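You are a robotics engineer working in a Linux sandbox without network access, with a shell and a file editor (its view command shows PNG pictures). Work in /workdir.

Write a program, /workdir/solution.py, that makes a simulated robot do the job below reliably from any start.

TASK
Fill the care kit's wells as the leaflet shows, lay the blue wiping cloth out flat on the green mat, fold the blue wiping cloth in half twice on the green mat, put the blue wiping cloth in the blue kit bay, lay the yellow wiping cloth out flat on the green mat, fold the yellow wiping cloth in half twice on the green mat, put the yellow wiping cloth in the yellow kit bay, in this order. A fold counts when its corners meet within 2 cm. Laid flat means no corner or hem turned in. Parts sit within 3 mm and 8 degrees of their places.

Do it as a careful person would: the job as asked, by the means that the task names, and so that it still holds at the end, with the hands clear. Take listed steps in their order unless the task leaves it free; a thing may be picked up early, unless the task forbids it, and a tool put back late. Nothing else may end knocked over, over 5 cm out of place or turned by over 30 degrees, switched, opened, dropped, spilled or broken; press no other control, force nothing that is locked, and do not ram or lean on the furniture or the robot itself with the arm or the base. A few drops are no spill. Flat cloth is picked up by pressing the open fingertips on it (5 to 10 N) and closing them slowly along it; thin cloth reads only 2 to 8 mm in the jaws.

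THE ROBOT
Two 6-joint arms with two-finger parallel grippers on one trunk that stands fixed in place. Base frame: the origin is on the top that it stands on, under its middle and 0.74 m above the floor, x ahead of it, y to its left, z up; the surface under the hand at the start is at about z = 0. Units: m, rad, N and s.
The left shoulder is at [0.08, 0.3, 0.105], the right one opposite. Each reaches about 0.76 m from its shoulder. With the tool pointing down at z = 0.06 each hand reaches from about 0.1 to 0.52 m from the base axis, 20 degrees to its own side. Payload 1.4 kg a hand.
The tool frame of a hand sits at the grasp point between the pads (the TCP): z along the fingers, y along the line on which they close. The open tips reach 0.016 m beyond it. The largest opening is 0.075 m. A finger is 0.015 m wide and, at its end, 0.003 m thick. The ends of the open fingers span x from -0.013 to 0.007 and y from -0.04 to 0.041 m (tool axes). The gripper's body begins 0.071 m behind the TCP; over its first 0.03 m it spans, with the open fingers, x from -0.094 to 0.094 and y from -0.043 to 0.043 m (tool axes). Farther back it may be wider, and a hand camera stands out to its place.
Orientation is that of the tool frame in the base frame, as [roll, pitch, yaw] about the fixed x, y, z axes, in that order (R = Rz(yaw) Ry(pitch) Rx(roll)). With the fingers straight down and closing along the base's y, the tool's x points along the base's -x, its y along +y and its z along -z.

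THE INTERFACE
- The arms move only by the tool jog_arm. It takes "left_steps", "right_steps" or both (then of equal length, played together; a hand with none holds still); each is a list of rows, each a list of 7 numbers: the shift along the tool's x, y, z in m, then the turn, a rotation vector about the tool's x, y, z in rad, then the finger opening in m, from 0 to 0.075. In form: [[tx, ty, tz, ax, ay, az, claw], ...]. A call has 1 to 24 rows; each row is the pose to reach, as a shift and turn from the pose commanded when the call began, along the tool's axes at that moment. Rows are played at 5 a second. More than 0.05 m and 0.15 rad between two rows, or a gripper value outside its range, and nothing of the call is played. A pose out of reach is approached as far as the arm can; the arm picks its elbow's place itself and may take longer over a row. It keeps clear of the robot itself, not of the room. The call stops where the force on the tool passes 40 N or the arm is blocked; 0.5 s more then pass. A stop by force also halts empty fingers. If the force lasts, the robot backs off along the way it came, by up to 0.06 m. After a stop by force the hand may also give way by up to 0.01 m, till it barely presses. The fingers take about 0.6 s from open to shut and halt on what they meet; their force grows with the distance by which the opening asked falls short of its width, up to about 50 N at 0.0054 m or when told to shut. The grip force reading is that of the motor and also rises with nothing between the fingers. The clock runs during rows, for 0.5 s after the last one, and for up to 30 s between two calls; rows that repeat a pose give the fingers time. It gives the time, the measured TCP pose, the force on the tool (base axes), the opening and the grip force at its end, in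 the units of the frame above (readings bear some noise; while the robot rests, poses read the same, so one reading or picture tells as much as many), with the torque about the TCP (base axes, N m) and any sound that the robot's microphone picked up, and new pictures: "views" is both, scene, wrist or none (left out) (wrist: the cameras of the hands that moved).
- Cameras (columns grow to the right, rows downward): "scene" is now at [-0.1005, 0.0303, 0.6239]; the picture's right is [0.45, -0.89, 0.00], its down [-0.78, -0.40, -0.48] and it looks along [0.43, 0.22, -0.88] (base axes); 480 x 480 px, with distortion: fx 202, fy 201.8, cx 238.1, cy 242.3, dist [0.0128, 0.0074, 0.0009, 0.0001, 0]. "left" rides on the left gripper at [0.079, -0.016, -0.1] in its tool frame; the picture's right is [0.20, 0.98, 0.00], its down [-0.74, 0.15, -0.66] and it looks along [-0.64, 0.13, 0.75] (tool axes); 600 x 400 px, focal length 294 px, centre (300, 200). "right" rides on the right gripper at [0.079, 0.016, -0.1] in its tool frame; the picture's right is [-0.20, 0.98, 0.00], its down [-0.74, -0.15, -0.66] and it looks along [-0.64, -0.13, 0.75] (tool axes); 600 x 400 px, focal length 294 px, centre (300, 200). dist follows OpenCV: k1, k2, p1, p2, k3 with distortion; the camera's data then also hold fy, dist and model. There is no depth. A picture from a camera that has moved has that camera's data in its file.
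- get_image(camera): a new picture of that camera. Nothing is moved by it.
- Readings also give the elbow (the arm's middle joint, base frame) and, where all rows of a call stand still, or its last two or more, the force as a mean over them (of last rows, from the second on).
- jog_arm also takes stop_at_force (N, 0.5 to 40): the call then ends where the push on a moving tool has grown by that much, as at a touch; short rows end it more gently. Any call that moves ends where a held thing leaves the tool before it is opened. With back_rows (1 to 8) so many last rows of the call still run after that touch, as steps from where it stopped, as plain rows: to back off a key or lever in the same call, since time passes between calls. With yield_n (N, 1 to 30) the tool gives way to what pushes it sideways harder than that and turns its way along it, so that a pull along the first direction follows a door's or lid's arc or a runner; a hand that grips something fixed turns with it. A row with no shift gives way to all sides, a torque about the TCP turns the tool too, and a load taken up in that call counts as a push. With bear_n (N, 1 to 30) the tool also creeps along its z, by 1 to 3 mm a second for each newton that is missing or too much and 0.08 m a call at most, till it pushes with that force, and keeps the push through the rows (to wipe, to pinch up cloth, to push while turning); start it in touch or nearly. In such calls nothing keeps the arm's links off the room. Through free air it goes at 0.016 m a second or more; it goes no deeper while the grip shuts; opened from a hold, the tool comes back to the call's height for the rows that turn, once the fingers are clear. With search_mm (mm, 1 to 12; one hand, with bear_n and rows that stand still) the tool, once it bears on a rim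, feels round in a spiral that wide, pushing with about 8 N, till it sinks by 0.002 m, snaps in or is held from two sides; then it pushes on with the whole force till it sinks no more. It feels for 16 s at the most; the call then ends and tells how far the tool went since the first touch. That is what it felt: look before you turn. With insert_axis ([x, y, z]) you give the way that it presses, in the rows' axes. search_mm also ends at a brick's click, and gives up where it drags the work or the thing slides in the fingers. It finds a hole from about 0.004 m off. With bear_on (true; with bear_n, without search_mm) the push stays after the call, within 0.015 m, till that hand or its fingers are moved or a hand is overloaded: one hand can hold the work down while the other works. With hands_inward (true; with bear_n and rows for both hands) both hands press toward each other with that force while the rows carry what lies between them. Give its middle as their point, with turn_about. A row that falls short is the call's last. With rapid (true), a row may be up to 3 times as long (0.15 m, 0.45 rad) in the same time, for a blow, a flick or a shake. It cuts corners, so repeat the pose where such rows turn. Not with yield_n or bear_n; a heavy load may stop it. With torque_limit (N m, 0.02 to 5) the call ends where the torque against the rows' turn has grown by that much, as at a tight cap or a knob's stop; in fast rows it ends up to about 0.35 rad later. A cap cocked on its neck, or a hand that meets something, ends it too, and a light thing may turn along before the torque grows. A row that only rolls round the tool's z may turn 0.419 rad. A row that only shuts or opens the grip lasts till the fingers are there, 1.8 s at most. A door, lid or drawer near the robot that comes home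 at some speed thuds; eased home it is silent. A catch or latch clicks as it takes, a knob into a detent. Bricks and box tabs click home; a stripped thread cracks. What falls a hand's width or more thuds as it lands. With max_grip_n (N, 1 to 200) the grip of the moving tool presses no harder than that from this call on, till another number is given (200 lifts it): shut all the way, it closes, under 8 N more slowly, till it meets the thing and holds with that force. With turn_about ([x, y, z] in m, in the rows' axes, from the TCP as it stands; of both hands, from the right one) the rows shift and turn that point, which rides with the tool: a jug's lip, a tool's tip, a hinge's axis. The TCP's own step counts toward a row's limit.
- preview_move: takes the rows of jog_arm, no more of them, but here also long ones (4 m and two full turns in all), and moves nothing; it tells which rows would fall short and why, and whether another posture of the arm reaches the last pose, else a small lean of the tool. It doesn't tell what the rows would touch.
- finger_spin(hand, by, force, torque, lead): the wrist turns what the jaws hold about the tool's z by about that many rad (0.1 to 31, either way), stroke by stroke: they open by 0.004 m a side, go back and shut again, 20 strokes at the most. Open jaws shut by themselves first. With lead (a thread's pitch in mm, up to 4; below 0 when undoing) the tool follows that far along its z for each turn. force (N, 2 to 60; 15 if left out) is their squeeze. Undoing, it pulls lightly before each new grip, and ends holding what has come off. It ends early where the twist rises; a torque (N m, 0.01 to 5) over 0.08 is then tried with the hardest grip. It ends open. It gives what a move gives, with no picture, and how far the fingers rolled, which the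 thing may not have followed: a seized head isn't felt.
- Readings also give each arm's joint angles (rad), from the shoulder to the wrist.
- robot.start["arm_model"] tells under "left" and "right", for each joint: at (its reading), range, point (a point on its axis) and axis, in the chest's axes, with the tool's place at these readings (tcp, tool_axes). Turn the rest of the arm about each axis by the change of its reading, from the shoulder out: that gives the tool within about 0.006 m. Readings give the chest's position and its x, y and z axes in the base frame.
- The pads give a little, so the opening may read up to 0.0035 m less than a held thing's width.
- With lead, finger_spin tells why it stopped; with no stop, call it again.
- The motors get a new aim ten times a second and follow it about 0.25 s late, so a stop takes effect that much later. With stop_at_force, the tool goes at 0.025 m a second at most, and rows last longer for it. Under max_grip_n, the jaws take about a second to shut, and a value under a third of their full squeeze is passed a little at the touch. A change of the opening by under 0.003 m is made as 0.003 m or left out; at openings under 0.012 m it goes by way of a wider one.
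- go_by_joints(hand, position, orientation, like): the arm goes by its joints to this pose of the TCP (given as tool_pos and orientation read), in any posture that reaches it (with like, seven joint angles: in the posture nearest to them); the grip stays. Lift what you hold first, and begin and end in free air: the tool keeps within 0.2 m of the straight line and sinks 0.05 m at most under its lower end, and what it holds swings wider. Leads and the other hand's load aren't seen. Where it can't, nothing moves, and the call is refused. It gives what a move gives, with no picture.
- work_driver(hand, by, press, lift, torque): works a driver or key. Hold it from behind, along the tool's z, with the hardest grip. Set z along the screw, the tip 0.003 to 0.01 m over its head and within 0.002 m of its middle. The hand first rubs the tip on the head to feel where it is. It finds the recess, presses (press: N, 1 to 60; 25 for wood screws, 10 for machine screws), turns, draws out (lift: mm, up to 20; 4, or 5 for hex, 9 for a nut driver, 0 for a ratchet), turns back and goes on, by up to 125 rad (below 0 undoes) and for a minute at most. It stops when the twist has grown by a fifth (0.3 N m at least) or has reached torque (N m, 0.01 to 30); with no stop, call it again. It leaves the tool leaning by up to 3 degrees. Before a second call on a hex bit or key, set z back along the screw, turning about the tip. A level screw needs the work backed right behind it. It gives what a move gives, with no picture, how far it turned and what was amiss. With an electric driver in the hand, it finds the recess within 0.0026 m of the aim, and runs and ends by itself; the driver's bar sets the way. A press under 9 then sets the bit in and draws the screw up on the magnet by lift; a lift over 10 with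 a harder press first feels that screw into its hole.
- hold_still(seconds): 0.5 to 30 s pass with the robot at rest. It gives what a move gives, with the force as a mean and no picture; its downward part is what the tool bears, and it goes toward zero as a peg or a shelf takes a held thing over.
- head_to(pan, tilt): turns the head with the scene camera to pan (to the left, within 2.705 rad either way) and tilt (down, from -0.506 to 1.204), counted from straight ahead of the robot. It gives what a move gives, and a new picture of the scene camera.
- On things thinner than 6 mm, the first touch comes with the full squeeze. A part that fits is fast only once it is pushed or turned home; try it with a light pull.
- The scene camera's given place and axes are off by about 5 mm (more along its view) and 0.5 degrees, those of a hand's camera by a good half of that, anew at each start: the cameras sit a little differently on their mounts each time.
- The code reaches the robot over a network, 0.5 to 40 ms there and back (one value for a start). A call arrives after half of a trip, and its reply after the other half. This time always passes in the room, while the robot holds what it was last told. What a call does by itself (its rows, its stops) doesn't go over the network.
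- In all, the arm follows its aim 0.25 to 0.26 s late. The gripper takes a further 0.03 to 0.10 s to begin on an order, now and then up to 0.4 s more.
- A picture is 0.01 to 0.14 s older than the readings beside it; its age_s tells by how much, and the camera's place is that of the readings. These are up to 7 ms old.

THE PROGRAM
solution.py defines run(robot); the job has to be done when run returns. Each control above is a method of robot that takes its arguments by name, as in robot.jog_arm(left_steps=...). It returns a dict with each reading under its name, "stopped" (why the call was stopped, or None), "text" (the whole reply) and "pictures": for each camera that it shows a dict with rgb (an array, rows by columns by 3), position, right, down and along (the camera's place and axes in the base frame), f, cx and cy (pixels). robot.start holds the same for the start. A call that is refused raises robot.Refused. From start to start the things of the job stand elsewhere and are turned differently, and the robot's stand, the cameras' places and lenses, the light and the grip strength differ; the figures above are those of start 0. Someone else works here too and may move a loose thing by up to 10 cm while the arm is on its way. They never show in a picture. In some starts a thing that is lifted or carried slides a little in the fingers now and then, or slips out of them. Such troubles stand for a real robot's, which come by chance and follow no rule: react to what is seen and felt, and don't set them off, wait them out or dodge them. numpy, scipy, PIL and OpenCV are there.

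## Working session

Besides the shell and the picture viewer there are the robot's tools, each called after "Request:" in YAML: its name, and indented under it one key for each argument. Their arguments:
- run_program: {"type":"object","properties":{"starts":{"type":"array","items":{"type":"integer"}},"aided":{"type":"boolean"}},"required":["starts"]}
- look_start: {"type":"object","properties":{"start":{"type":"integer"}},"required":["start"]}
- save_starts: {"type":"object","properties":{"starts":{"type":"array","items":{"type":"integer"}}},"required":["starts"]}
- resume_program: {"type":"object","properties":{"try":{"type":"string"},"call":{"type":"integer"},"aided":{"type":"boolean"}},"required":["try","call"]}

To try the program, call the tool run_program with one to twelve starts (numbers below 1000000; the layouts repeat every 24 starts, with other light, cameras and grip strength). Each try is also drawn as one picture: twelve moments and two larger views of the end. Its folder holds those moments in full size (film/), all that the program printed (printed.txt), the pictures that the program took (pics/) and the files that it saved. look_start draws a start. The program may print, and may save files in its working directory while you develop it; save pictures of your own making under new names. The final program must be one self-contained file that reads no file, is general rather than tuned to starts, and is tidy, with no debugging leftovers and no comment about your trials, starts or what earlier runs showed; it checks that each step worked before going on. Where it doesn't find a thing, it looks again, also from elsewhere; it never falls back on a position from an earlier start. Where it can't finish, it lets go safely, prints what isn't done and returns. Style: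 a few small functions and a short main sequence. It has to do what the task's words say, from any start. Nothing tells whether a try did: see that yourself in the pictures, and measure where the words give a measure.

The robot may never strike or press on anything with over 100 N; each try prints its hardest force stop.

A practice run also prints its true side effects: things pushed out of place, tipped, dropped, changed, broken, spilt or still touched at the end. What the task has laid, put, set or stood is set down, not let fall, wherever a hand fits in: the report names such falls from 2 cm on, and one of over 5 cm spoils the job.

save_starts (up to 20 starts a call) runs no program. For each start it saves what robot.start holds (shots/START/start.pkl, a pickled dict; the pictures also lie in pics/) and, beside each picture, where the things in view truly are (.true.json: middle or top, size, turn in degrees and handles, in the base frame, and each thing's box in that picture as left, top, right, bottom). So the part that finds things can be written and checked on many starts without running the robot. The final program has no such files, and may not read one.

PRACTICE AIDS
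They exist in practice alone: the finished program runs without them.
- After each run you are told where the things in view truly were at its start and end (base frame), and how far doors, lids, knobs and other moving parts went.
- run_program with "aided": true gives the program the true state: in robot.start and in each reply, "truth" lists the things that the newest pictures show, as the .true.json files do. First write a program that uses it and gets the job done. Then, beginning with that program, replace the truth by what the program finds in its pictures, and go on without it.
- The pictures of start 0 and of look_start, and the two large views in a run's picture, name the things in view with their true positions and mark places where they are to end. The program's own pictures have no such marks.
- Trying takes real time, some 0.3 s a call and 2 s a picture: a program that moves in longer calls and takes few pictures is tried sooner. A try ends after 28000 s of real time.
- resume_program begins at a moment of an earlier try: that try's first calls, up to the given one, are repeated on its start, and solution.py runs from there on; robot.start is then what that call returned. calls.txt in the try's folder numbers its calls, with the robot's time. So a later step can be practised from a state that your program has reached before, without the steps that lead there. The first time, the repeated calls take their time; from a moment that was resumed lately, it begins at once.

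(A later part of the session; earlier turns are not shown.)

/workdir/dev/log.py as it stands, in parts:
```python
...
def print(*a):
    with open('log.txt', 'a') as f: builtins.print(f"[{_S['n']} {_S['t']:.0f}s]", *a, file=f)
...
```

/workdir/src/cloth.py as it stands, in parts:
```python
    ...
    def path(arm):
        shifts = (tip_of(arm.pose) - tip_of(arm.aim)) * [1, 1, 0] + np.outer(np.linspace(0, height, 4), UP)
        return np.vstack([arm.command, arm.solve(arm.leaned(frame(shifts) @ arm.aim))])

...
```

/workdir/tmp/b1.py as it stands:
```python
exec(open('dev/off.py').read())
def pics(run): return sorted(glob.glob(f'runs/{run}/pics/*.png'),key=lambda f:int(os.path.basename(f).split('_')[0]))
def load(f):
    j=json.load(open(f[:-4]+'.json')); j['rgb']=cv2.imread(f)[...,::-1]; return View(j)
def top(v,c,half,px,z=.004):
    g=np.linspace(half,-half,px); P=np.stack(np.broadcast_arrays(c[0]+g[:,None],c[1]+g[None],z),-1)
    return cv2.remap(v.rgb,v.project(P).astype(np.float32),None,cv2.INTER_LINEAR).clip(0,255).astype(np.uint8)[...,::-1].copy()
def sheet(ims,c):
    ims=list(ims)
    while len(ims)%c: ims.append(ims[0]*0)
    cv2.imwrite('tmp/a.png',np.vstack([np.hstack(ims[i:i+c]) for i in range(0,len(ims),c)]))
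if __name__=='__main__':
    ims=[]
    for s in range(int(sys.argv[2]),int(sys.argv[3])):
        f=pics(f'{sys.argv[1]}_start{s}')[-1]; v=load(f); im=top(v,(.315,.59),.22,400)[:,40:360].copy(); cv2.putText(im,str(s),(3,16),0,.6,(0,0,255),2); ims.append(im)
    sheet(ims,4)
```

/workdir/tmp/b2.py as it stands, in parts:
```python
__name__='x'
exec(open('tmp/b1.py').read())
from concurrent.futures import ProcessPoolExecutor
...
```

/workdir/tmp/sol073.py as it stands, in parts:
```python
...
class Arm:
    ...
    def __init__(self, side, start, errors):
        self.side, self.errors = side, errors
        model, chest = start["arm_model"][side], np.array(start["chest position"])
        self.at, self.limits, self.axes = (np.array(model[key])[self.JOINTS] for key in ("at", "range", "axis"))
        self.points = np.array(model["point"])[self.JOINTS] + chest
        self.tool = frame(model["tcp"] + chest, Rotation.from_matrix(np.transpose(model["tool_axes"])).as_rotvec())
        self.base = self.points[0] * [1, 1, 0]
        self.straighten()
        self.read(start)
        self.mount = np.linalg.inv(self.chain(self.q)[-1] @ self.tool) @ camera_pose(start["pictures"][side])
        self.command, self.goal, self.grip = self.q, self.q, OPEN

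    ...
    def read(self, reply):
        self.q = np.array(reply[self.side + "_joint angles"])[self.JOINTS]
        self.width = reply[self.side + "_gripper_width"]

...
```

View /workdir/runs/073_start120/film.png

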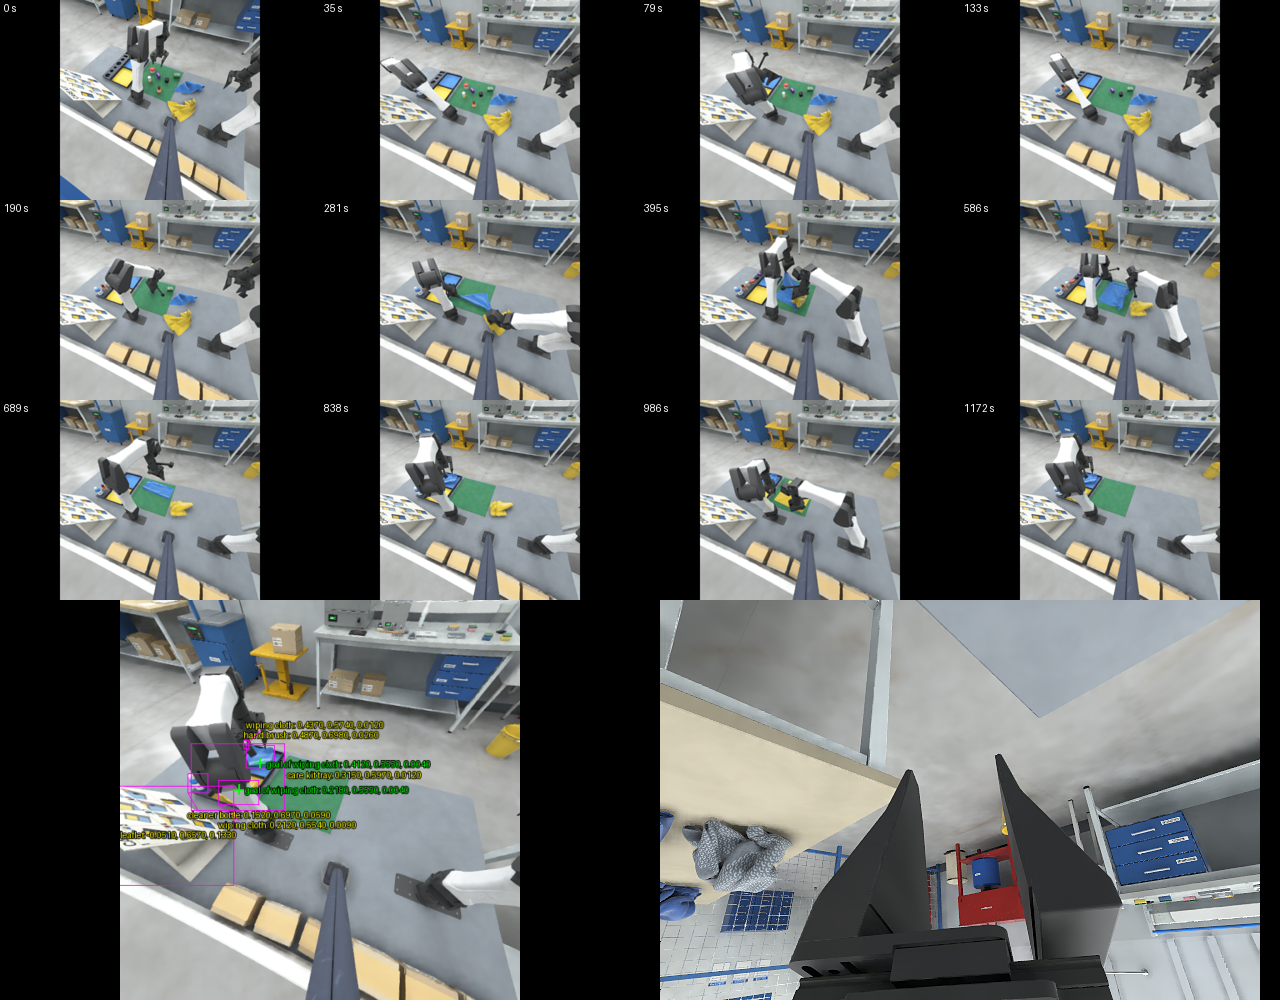

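```bash
cd /workdir; cat > tmp/b9.py <<'E'
import sys
__name__='x'
exec(open('tmp/b1.py').read())
ims=[]
for s in range(int(sys.argv[2]),int(sys.argv[3])):
    best=None
    for f in pics(f'{sys.argv[1]}_start{s}'):
        if 'left' not in f: continue
        j=json.load(open(f[:-4]+'.json')); p=j['position']
        if p[0]>0.36 and p[1]>0.47 and p[2]>0.28: best=f
    v=load(best); im=top(v,(.412,.555),.14,320); cv2.putText(im,f'{s} '+os.path.basename(best).split('_')[0],(3,16),0,.6,(0,0,255),2); ims.append(im); print(best)
sheet(ims,4)
E
python3 tmp/b9.py 073 112 124; sed -n 1,10p src/cloth.py; sed -n 155,326p src/cloth.py; sed -n 488,650p src/cloth.py
```

```text
runs/073_start112/pics/498_left.png
runs/073_start113/pics/1003_left.png
runs/073_start114/pics/666_left.png
runs/073_start115/pics/1631_left.png
runs/073_start116/pics/521_left.png
runs/073_start117/pics/801_left.png
runs/073_start118/pics/1444_left.png
runs/073_start119/pics/1011_left.png
runs/073_start120/pics/590_left.png
runs/073_start121/pics/1261_left.png
runs/073_start122/pics/729_left.png
runs/073_start123/pics/462_left.png


# ---------------------------------------------------------------- seeing the cloths

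SIDE, CELL = 0.295, 0.002
TABLE = np.stack(np.meshgrid(np.arange(-0.1, 0.7, CELL), np.arange(-0.5, 0.8, CELL), [0.004]), -1)[:, :, 0]
Corner = namedtuple("Corner", "index point inward merit")


def rest_pose(arm):


def pinches_at(rig, arm, point, inward, depth=CORNER_DEPTH, step=0.0):
    """The ways, one for each side that the camera can be on, to pinch the cloth's edge at this point.

    The inner fingertip is `depth` inside the edge, and `step` higher than the outer one."""
    tip = point + inward * (depth - PINCH_GAP) / 2
    tip[2] = floor_height(rig, tip)
    turns, tilts = np.radians(np.mgrid[-40:41:5, -20:35:3].reshape(2, -1))
    stowed = {part: well_pose(rig, part) for part in PARTS}
    width = depth + 3 * PINCH_GAP
    swept = TIP + np.mgrid[-0.008:0.009:0.008, -width / 2:width / 2:0.003, 0:1].reshape(3, -1).T
    ways = []
    for side in (-1, 1):
        poses = hand_pose(tip, heading(inward) + side * np.pi / 2 + turns, tilts, side * step / (depth + PINCH_GAP))
        points = apply(poses, np.vstack([hand_points(width), swept]))
        fits = np.minimum(arm.room(poses), arm.room(raised(poses, 0.02))) > 0.06
        fits &= (points[..., 2] - floor_height(rig, points)).min(1) > -0.008
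        fits &= clearance(poses, hand_points(OPEN), stowed) > 0.01
        cost = np.where(fits, 2 * turns ** 2 + 0.7 * tilts ** 2, np.inf)
        if fits.any():
            pose = poses[cost.argmin()]
            ways.append(Pinch(pose, point, ahead(heading(inward) + turns[cost.argmin()]), depth, step, cost.min()))
    return ways


def best_pinch(rig, arm, point, inward, facing=(0, 0, 0), **shape):
    """The handiest pinch at this point, with the camera `facing` that way if it can."""
    ways = pinches_at(rig, arm, point, inward, **shape)
    if not ways:
        raise Trouble(f"the {arm.side} hand has no room to pinch it at {point.round(2)}")
    return min(ways, key=lambda way: way.cost + 9 * way.pose[:3, 0] @ facing)


def arms_apart(rig, ways):
    """The least distance between the two hands and forearms on these ways; an arm that has none stays where it is."""
    clouds = []
    for arm in rig.arms:
        poses = arm.leaned(np.array(ways.get(arm, [arm.aim])))
        links = arm.chain(arm.solve(poses))
        knots = [*(apply(links[joint], arm.points[joint]) for joint in (2, 3, 4)), apply(poses, (-0.044, 0, -0.09))]
        bones = np.linspace(knots[:-1], knots[1:], 8)[..., None, :] + 0.04 * np.vstack([np.eye(3), -np.eye(3)])
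        clouds.append(np.hstack([apply(poses, hand_points(OPEN)[::5]), *np.concatenate(bones)]))
    return norm(clouds[0][:, :, None] - clouds[1][:, None]).min()


def glide(rig, ways, **options):
    """Like `move`, with the fingers leaning wherever the reach demands it."""
    rig.move({arm: arm.leaned(np.array(poses), 0.055) for arm, poses in ways.items()}, room=0.03, **options)


def come_down(rig, poses, widths):
    rig.swing({arm: arm.leaned(raised(pose, 0.08)) for arm, pose in poses.items()}, widths)
    if rig.right in poses:
        rig.look(rig.right)
    glide(rig, {arm: [raised(pose, 0.012)] for arm, pose in poses.items()}, speed=0.12)
    glide(rig, {arm: [pose] for arm, pose in poses.items()}, speed=0.04)


def ease_off(rig, arms, height):
    """Lifts pressing fingertips straight up from where friction has kept them, so that nothing is dragged."""
    def path(arm):
        shifts = (tip_of(arm.pose) - tip_of(arm.aim)) * [1, 1, 0] + np.outer(np.linspace(0, height, 4), UP)
        return np.vstack([arm.command, arm.solve(arm.leaned(frame(shifts) @ arm.aim))])

    for _ in range(2):
        with contextlib.suppress(Trouble):
            return rig.follow({arm: path(arm) for arm in arms}, 0.1)


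def holds_cloth(arm, least=0.0003):
    return arm.grip == 0 and arm.width > least


def check_held(arms):
    for arm in arms:
        if not holds_cloth(arm):
            raise Trouble(f"the {arm.side} hand holds no cloth")


def scrape(rig, paths, widths, force):
    """Takes the pressing jaws through these widths while the arms go through these joint paths."""
    grips = dict.fromkeys(paths, widths)
    for _ in range(3):
        try:
            return rig.play(paths, grips, trimmed=True)
        except Trouble:  # The robot stops if the rising cloth touches the pads and leaves them again.
            grips = {arm: widths.clip(max=arm.width) for arm in paths}
            with contextlib.suppress(Trouble):
                rig.press(paths, force)


def scrape_one_finger(rig, way, widths, steps, force):
    """Presses the left hand's inner finger down and keeps it in place, while the outer one comes or goes.

    At each of the jaws' `widths`, the inner fingertip is higher than the outer one by one of the `steps`."""
    arm, middle, span, lead = rig.left, tip_of(way.pose), way.depth + PINCH_GAP, 0
    tips = middle + np.outer(span - widths, way.inward / 2) + np.outer(np.abs(steps), UP / 2)
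    cants = np.outer(steps / widths.clip(0.016) - way.step / span, np.cross(way.inward, UP))
    poses = arm.leaned(frame(tips, cants) @ frame(-middle) @ way.pose, 0.01)
    come_down(rig, {arm: poses[0]}, {arm: widths[0]})
    rig.press([arm], force)
    for stage in np.array_split(np.arange(1, len(widths)), (len(widths) - 1) // 3):
        scrape(rig, {arm: arm.solve(poses[stage]) + lead}, widths[stage], force)
        pose = poses[stage[-1]]
        lead += 0.7 * (arm.solve(raised(pose, (tip_of(arm.pose) - tip_of(pose))[2])) - arm.q)


def nip(rig, pinches):
    """Presses the open fingertips down astride the edge, shuts them slowly and lifts them a little."""
    span = max(way.depth for way in pinches.values()) + PINCH_GAP
    widths = np.r_[np.arange(span, 0.0119, -0.004), 0, 0]
    if any(way.step for way in pinches.values()):
        way = pinches[rig.left]
        scrape_one_finger(rig, way, widths, way.step, PINCH_FORCE * (0.3 * way.inward - UP))
    else:
        come_down(rig, {arm: way.pose for arm, way in pinches.items()}, dict.fromkeys(pinches, span))
        rig.press(pinches, -PINCH_FORCE * UP)
        scrape(rig, {arm: [arm.goal] * len(widths) for arm in pinches}, widths, -PINCH_FORCE * UP)
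    ease_off(rig, pinches, 0.012)


def pinch(rig, pinches):
    """Takes the cloth's edge. A hand that comes up empty tries again, turned aside and a little deeper."""
    nip(rig, pinches)
    for (arm, way), (turn, deeper) in itertools.product(pinches.items(), ((-0.55, 0.004), (0.55, 0.006))):
        if not holds_cloth(arm, 0.001):
            release(rig, [arm])
            inward = ahead(heading(way.inward) + turn)
            ways = pinches_at(rig, arm, way.point + 0.012 * (way.inward - inward), inward, way.depth + deeper, way.step)
            free = (each for each in ways if each.pose[:, 0] @ way.pose[:, 0] > 0
                    and arms_apart(rig, {arm: [each.pose, raised(each.pose, 0.08)]}) > 0.048)
            nip(rig, {arm: next(free, way._replace(depth=way.depth + 2 * deeper))})
    check_held(pinches)


def release(rig, arms):
    """Opens the jaws and draws them off the cloth along the fingers."""
    glide(rig, {arm: [arm.aim] for arm in arms}, grips=dict.fromkeys(arms, 0.014), rest=1)
    glide(rig, {arm: [arm.aim @ frame(-0.014 * UP)] for arm in arms}, speed=0.06)
    glide(rig, {arm: [arm.aim @ frame(-0.03 * UP), raised(arm.aim @ frame(-0.04 * UP), 0.04)] for arm in arms},
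          grips=dict.fromkeys(arms, 0.04), speed=0.1)


def smooth(rig, point, inward, start=0.04):
    """Pins the cloth with one finger, while the other brushes out from `start` inside its edge and pats that down."""
    widths = np.r_[np.linspace(0.012, start + 0.006, 13), [start + 0.006] * 3]
    way = best_pinch(rig, rig.left, point, inward, depth=start + 0.012)
    scrape_one_finger(rig, way, widths, np.r_[[-0.002] * 13, 0, 0.002, 0.002], -4 * UP)
    ease_off(rig, [rig.left], 0.06)


def drag(rig, point, shift):
    """Slides the top layer along under the shut fingertips."""
    arm = rig.left
    pose = arm.leaned(hand_pose(np.r_[point[:2], MAT_TOP], heading(point - arm.base), 0), 0.1)
    come_down(rig, {arm: pose}, {arm: 0})
    rig.press([arm], -3 * UP)
    goal = tip_of(arm.pose) + shift + SPRING_BACK * unit(shift)
    for _ in range(3):
        glide(rig, {arm: [frame((goal - tip_of(arm.pose)) * [1, 1, 0]) @ arm.aim]}, speed=0.03, trimmed=True)
    ease_off(rig, [arm], 0.06)


def slide_out(rig, point, inward, behind):
    """Pins the lower layers at this point of their edge, and draws up the top one, which lies so far `behind`."""
    way = best_pinch(rig, rig.left, point + (behind + 0.009) * inward, -inward, depth=behind + 0.005)
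    scrape_one_finger(rig, way, np.linspace(way.depth + PINCH_GAP, 0.012, 7), -0.002, -4 * UP)
    ease_off(rig, [rig.left], 0.06)


def yaw_of(arm, pose):
        lay_by_one(rig, outline, luck)


def sight_folded(rig, colour, expected):
    """The corners of the folded cloth, which has to have the shape of the rectangle `expected`."""
    outline = sight_cloth(rig, colour, expected.mean(0))
    box = box_of(rig, outline)
    if rectangle_of(outline)[1] > 0.025 or np.abs(sides_of(box) - sides_of(expected)).max() > 0.025:
        raise Trouble("the fold has not come out square")
    return box


def hems_at(box, index):
    """The directions in which the two sides leave this corner."""
    return unit(box[[index - 1, index - 3]] - box[index])


def sight_corner(rig, colour, box, index):
    """Looks closely at a corner of the folded cloth. Gives that of all layers together, the top one's, and the view."""
    corner, ways = box[index], hems_at(box, index)
    view = rig.look_from(rig.left, corner + 0.03 * ways.sum(0) + 0.24 * UP, corner)
    depths = [hem_depths(view, colour, corner + 0.018 * along, along, inward) for inward, along in (ways, ways[::-1])]
    rim, top = corner + np.transpose(depths) @ ways
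    return rim, top, view


def outer_tips(view, colour, corner, ways):
    """The points of the cloth that stand out most beyond each of the two hems at this corner."""
    offsets = np.mgrid[-0.03:0.04:0.001, -0.03:0.04:0.001].T
    cloth = ndimage.binary_opening(view.label_at(view.project(corner + offsets @ ways)) == colour)
    depths = np.where(cloth[..., None], offsets @ [[1, 0.3], [0.3, 1]], np.inf)
    return corner + offsets.reshape(-1, 2)[depths.reshape(-1, 2).argmin(0)] @ ways


def even_up(rig, colour, box, index, lower, offset=0):
    """Smooths one corner of the upper half and slides it to `offset` from the lower one, last seen at `lower`.

    Gives where the lower one is now."""
    ways = hems_at(box, index)
    for attempt in range(4):
        rim, top, _ = sight_corner(rig, colour, box, index)
        lower = rim + np.clip(ways @ (lower - rim), 0, np.where(ways @ (top - rim) > 0.002, 0.004, 1)) @ ways
        miss = lower + offset - top
        if attempt == 0:
            smooth(rig, top, unit(ways.sum(0)))
        elif norm(miss) < 0.004 + 0.003 * attempt:
            return lower
        elif attempt < 3:
            drag(rig, top + 0.025 * ways.sum(0), miss)
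    raise Trouble("its corners would not meet")


def close_corners(rig, colour, box, lowest, tolerance):
    """Smooths the twice-folded cloth until its corners meet the `lowest` one, with enough to spare for the way."""
    ways = hems_at(box, 2)
    smooth(rig, box[2] + FLAP_FROM_CORNER * ways[0], ways[1])
    rim, top, _ = sight_corner(rig, colour, box, 2)
    for attempt in range(3):
        behind = ways @ (top - rim)
        if attempt and behind.max() > 0.009:
            along, inward = ways[behind.argsort()]
            top = top - behind.max() * inward
            slide_out(rig, top + 0.02 * along, inward, behind.max())
        smooth(rig, top, unit(ways.sum(0)))
        rim, top, view = sight_corner(rig, colour, box, 2)
        corners = [*outer_tips(view, colour, box[2], ways), rim, top + LOST_ON_THE_WAY * ways.sum(0), lowest]
        if pdist(corners).max() < tolerance + 0.001 * attempt:
            return
    raise Trouble("its corners would not meet")


def check_near_corners(rig, colour, box):
    """Checks that the twice-folded cloth's near corners meet as well, and that no pleat casts a shadow beside them."""
    rim, top, view = sight_corner(rig, colour, box, 1)
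    pixels = view.project(box[1] + np.mgrid[0.024:0.085:0.001, 0.024:0.085:0.001].T @ hems_at(box, 1))
    light = view.light_at(pixels)
    bright = light > np.percentile(light, 75) - 0.6  # The dark fingers take on the cloth's colour.
    cloth = ndimage.minimum_filter(bright & (view.label_at(pixels) == colour), 9)
    if norm(top - rim) > 0.022 or np.percentile(ndimage.gaussian_gradient_magnitude(light, 1.2) * cloth, 99) > 0.04:
        raise Trouble("the second fold has a pleat in it")


def arch(first, last, profile, yaw, turn=0.0, cant=CANT):
    """Poses between two points, from a profile of shares of the way and heights. The hand rolls over on the way."""
    shares, heights = np.transpose(profile)
    tips = first + np.outer(shares, last - first) + np.outer(heights, UP)
    return hand_pose(tips, yaw + turn * shares, 0, -cant * shares)


def corner_tip(outline, corner, inward):
    depths = (outline - corner) @ inward
    return outline[depths < depths.min() + 0.003].mean(0) - inward * (depths.min() + 0.003) / 2


def raise_flap(rig, point, inward):
    """Pinches the hem up at this point and leaves it standing, so that a finger can get under it later."""
    arm = rig.left
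    pinch(rig, {arm: best_pinch(rig, arm, point, inward, depth=0.03, step=0.0006)})
    rig.set_grip(arm, [0.016, 0.016])
    glide(rig, {arm: [raised(arm.aim, 0.05)]}, speed=0.08)


def fold_across(rig, outline, box):
    """Brings the near corners on to the far ones, a hand on each."""
    inward = unit(box.mean(0) - box)
    pinches = {arm: best_pinch(rig, arm, corner_tip(outline, corner, way), way, (0, 1, 0))
               for arm, corner, way in zip(rig.arms, box, inward)}
    pinch(rig, pinches)
    yaws = np.array([yaw_of(arm, way.pose) for arm, way in pinches.items()])
    turns = wrap(heading(inward[[3, 2]]) - np.pi / 2 - [0.2, 0] - yaws)
    angles = np.c_[yaws, turns, (0.7, 0.4)]

    def carry(inset, *profile, **options):
        ends = box + np.sqrt(2) * inset * inward
        glide(rig, {arm: arch(ends[index], ends[3 - index] + TOP_LEAD[index], profile, *angles[index])
                    for index, arm in enumerate(rig.arms)}, **options)

    carry(0.008, (0.05, 0.025), (0.3, 0.08), (0.5, 0.09), speed=0.1, rest=1)
    check_held(rig.arms)
    taut = norm(tip_of(rig.left.pose) - tip_of(rig.right.pose))
    with contextlib.suppress(Trouble):  # A corner that slips out from here on falls about where it belongs.
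        carry((SIDE - taut) / 2 + 0.002, (0.6, 0.065), (0.85, 0.022), (1, 0.008), speed=0.06, rest=4)
    release(rig, rig.arms)


def fold_along(rig, box, left, right):
    """Brings the left edge on to the right one, so that the lower half's corners `left` and `right` meet."""
    first, last = (corner + ((lower - corner) @ down + FLAP_FROM_CORNER) * down
                   for corner, lower, down in zip(box[[3, 2]], (left, right), unit(box[:2] - box[[3, 2]])))
    arm, inward = rig.left, unit(last - first)
    pinch(rig, {arm: best_pinch(rig, arm, first, inward, (1, 0, 0), depth=0.034, step=0.0012)})
    yaw = yaw_of(arm, arm.aim)

    def carry(*profile, rest=0):
        inset = np.interp(arm.width, (0.0023, 0.004), (0.017, 0.0275))  # A thicker hold has more cloth in it to unroll.
        way = arch(first + 0.032 * inward, last - inset * inward, profile, yaw, cant=0.95)
        glide(rig, {arm: way}, speed=0.08, rest=rest)
        check_held([arm])

    carry((0.05, 0.025), (0.25, 0.044), (0.5, 0.05))
    carry((0.7, 0.04), (0.87, 0.028), (1, 0.012), rest=3)
    release(rig, [arm])


def fold_twice(rig, colour, outline, tolerance):
    """Folds the flat cloth away from the robot and then to the right; gives the corners of the square that is left."""
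    flat = box_of(rig, outline)
    right, left = outline[KDTree(outline).query(flat[2:])[1]]
    inward, along = hems_at(flat, 3)
    left = left + 0.005 * along  # The flap takes up this much of the hem.
    raise_flap(rig, flat[3] + (FLAP_FROM_CORNER + 0.006) * along, inward)
    fold_across(rig, outline, flat)
    half = sight_folded(rig, colour, (flat + flat[[3, 2, 2, 3]]) / 2)
    left = even_up(rig, colour, half, 3, left, offset=0.006 * inward - 0.002 * along)
    right = even_up(rig, colour, half, 2, right)
    half = sight_folded(rig, colour, half)
    fold_along(rig, half, left, right)
    quarter = sight_folded(rig, colour, (half + half[[1, 1, 2, 2]]) / 2)
    close_corners(rig, colour, quarter, right, tolerance)
    check_near_corners(rig, colour, quarter)
    return sight_folded(rig, colour, quarter)
```

View /workdir/tmp/a.png

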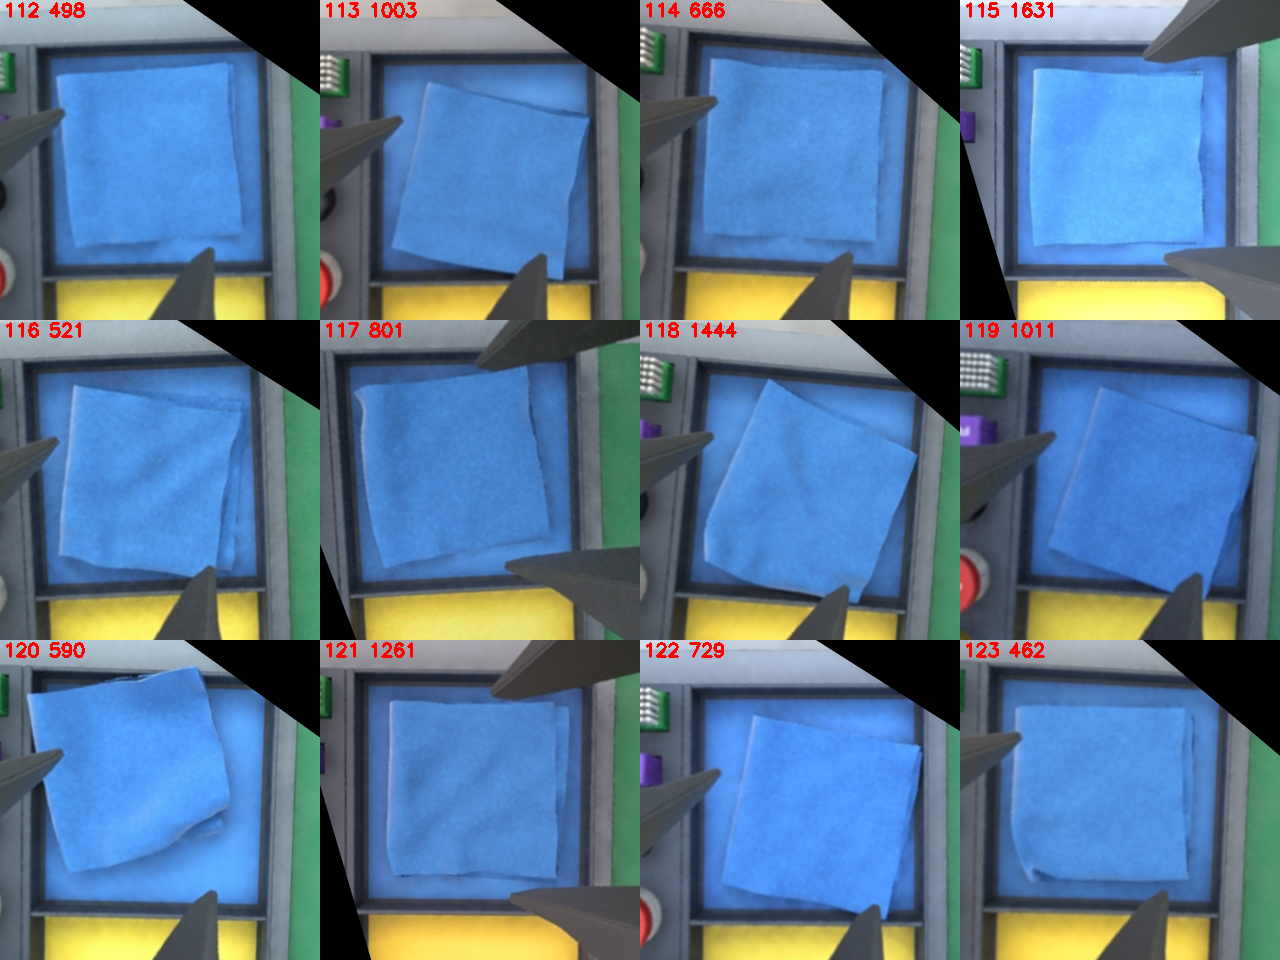

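```bash
cd /workdir; stat -c '%y %n' tmp/sol072.py tmp/sol073.py solution.py; for d in $(ls -d runs/06[6-9]* runs/07[0-2]*); do echo $d $(stat -c '%y' $d/printed.txt | cut -c6-19) $(tail -1 $d/calls.txt | cut -c1-40); done; ls -ld --time-style=full-iso src_bak_0[67]* | cut -c30-
```

```text
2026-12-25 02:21:43.338336145 +0000 tmp/sol072.py
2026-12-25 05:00:36.652440758 +0000 tmp/sol073.py
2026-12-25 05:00:36.195279818 +0000 solution.py
runs/066_start9 12-24 20:34:19 818 1328.7 s get_image
runs/067_start9 12-24 20:48:26 820 1333.4 s get_image
runs/068_start9 12-24 20:56:15 818 1329.7 s get_image
runs/069_start36 12-24 21:09:01 1245 2100.5 s jog_arm
runs/069_start37 12-24 21:09:03 642 1059.1 s jog_arm
runs/069_start38 12-24 21:08:58 399 517.1 s jog_arm
runs/069_start39 12-24 21:08:26 167 225.0 s jog_arm
runs/069_start40 12-24 21:09:04 1149 1708.7 s jog_arm
runs/069_start41 12-24 21:08:25 782 1226.1 s jog_arm
runs/069_start42 12-24 21:08:24 897 1394.3 s jog_arm
runs/069_start43 12-24 21:09:03 1031 1648.8 s jog_arm
runs/069_start44 12-24 21:08:24 725 1104.8 s jog_arm
runs/069_start45 12-24 21:08:25 1013 1524.4 s jog_arm
runs/069_start46 12-24 21:09:03 52 71.3 s jog_arm
runs/069_start5 12-24 21:08:25 1045 1588.9 s jog_arm
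runs/070_start37 12-24 22:55:11 1040 1690.7 s jog_arm
runs/070_start38 12-24 22:55:06 1314 2130.9 s jog_arm
runs/070_start39 12-24 22:55:50 1198 1984.0 s jog_arm
runs/070_start46 12-24 22:55:11 1180 1890.4 s jog_arm
runs/070_start47 12-24 23:01:43 1266 2106.7 s jog_arm
runs/070_start48 12-24 22:55:48 1354 2085.6 s jog_arm
runs/070_start49 12-24 22:55:48 935 1450.1 s jog_arm
runs/070_start50 12-24 22:55:11 974 1502.2 s jog_arm
runs/070_start51 12-24 22:55:49 1041 1581.0 s jog_arm
runs/070_start52 12-24 22:55:11 1003 1520.8 s jog_arm
runs/070_start53 12-24 22:55:43 1363 2149.9 s get_image
runs/070_start54 12-24 22:55:51 1013 1593.0 s jog_arm
runs/071_start55 12-25 00:37:17 1459 2195.5 s jog_arm
runs/071_start56 12-25 00:37:16 1272 1992.1 s jog_arm
runs/071_start57 12-25 00:37:50 820 1270.5 s jog_arm
runs/071_start58 12-25 00:37:16 992 1448.7 s jog_arm
runs/071_start59 12-25 00:37:50 942 1406.1 s jog_arm
runs/071_start60 12-25 00:37:12 1239 1962.0 s jog_arm
runs/071_start61 12-25 00:37:48 1338 2101.5 s get_image
runs/071_start62 12-25 00:37:47 1235 1855.0 s jog_arm
runs/071_start63 12-25 02:06:44 1275 1936.7 s jog_arm
runs/071_start64 12-25 00:37:44 1251 1892.1 s jog_arm
runs/071_start65 12-25 00:37:50 1287 2037.5 s jog_arm
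runs/071_start66 12-25 00:37:16 912 1384.2 s jog_arm
runs/072_start100 12-25 02:23:43 821 1216.2 s jog_arm
runs/072_start101 12-25 04:50:14 2955 4522.3 s jog_arm
runs/072_start102 12-25 02:39:26 1018 1603.5 s jog_arm
runs/072_start103 12-25 03:18:30 1667 2381.4 s jog_arm
runs/072_start104 12-25 03:47:16 1991 3159.6 s jog_arm
runs/072_start105 12-25 02:23:42 700 1064.8 s jog_arm
runs/072_start106 12-25 03:01:37 982 1468.3 s jog_arm
runs/072_start107 12-25 04:01:25 2256 3603.9 s jog_arm
runs/072_start108 12-25 02:24:21 841 1336.0 s jog_arm
runs/072_start109 12-25 02:34:59 891 1285.5 s jog_arm
runs/072_start110 12-25 03:16:21 1319 1948.2 s jog_arm
runs/072_start111 12-25 03:22:40 1381 2119.8 s jog_arm
 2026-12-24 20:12:52.328634045 +0000 src_bak_062
 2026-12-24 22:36:47.474677848 +0000 src_bak_069
 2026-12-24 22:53:13.035180125 +0000 src_bak_070
 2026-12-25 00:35:29.480483640 +0000 src_bak_071
 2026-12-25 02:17:14.447869740 +0000 src_bak_071b
 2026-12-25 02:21:43.335257503 +0000 src_bak_072
 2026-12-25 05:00:36.650089816 +0000 src_bak_073
```

```bash
cd /workdir; python3 - <<'E'
import glob,os,time
for r in ['072_start101','073_start119','073_start112','073_start120']:
    T={}
    for l in open(f'runs/{r}/calls.txt'):
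        w=l.split()
        try: T[int(w[0])]=float(w[1])
        except: pass
    P=sorted(glob.glob(f'runs/{r}/pics/*.png'),key=lambda f:int(os.path.basename(f).split('_')[0]))
    print(r,len(P))
    for f in P[::max(1,len(P)//10)]+[P[-1]]:
        n=int(os.path.basename(f).split('_')[0]); print('  ',n,T.get(n),time.strftime('%H:%M:%S',time.gmtime(os.path.getmtime(f))))
E
```

```text
072_start101 495
   0 None 00:00:00
   256 356.9 00:00:00
   493 760.0 00:00:00
   774 1187.0 00:00:00
   1110 1680.1 00:00:00
   1468 2196.9 00:00:00
   1790 2693.1 00:00:00
   2098 3151.1 00:00:00
   2445 3699.2 00:00:00
   2766 4217.9 00:00:00
   3007 None 00:00:00
   3015 None 00:00:00
073_start119 335
   0 None 00:00:00
   135 190.0 00:00:00
   259 362.8 00:00:00
   477 719.1 00:00:00
   641 938.4 00:00:00
   961 1389.9 00:00:00
   1135 1674.2 00:00:00
   1361 1977.8 00:00:00
   1634 2430.0 00:00:00
   1889 2835.2 00:00:00
   2094 None 00:00:00
   2115 None 00:00:00
073_start112 137
   0 None 00:00:00
   41 63.3 00:00:00
   108 157.2 00:00:00
   185 265.0 00:00:00
   256 381.2 00:00:00
   332 516.3 00:00:00
   415 629.5 00:00:00
   500 749.7 00:00:00
   573 865.7 00:00:00
   645 976.7 00:00:00
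   725 None 00:00:00
   761 None 00:00:00
073_start120 132
   0 None 00:00:00
   42 62.8 00:00:00
   127 185.8 00:00:00
   198 283.1 00:00:00
   264 392.7 00:00:00
   375 595.4 00:00:00
   454 717.4 00:00:00
   554 864.2 00:00:00
   620 985.6 00:00:00
   704 1115.5 00:00:00
   782 None 00:00:00
   798 None 00:00:00
```

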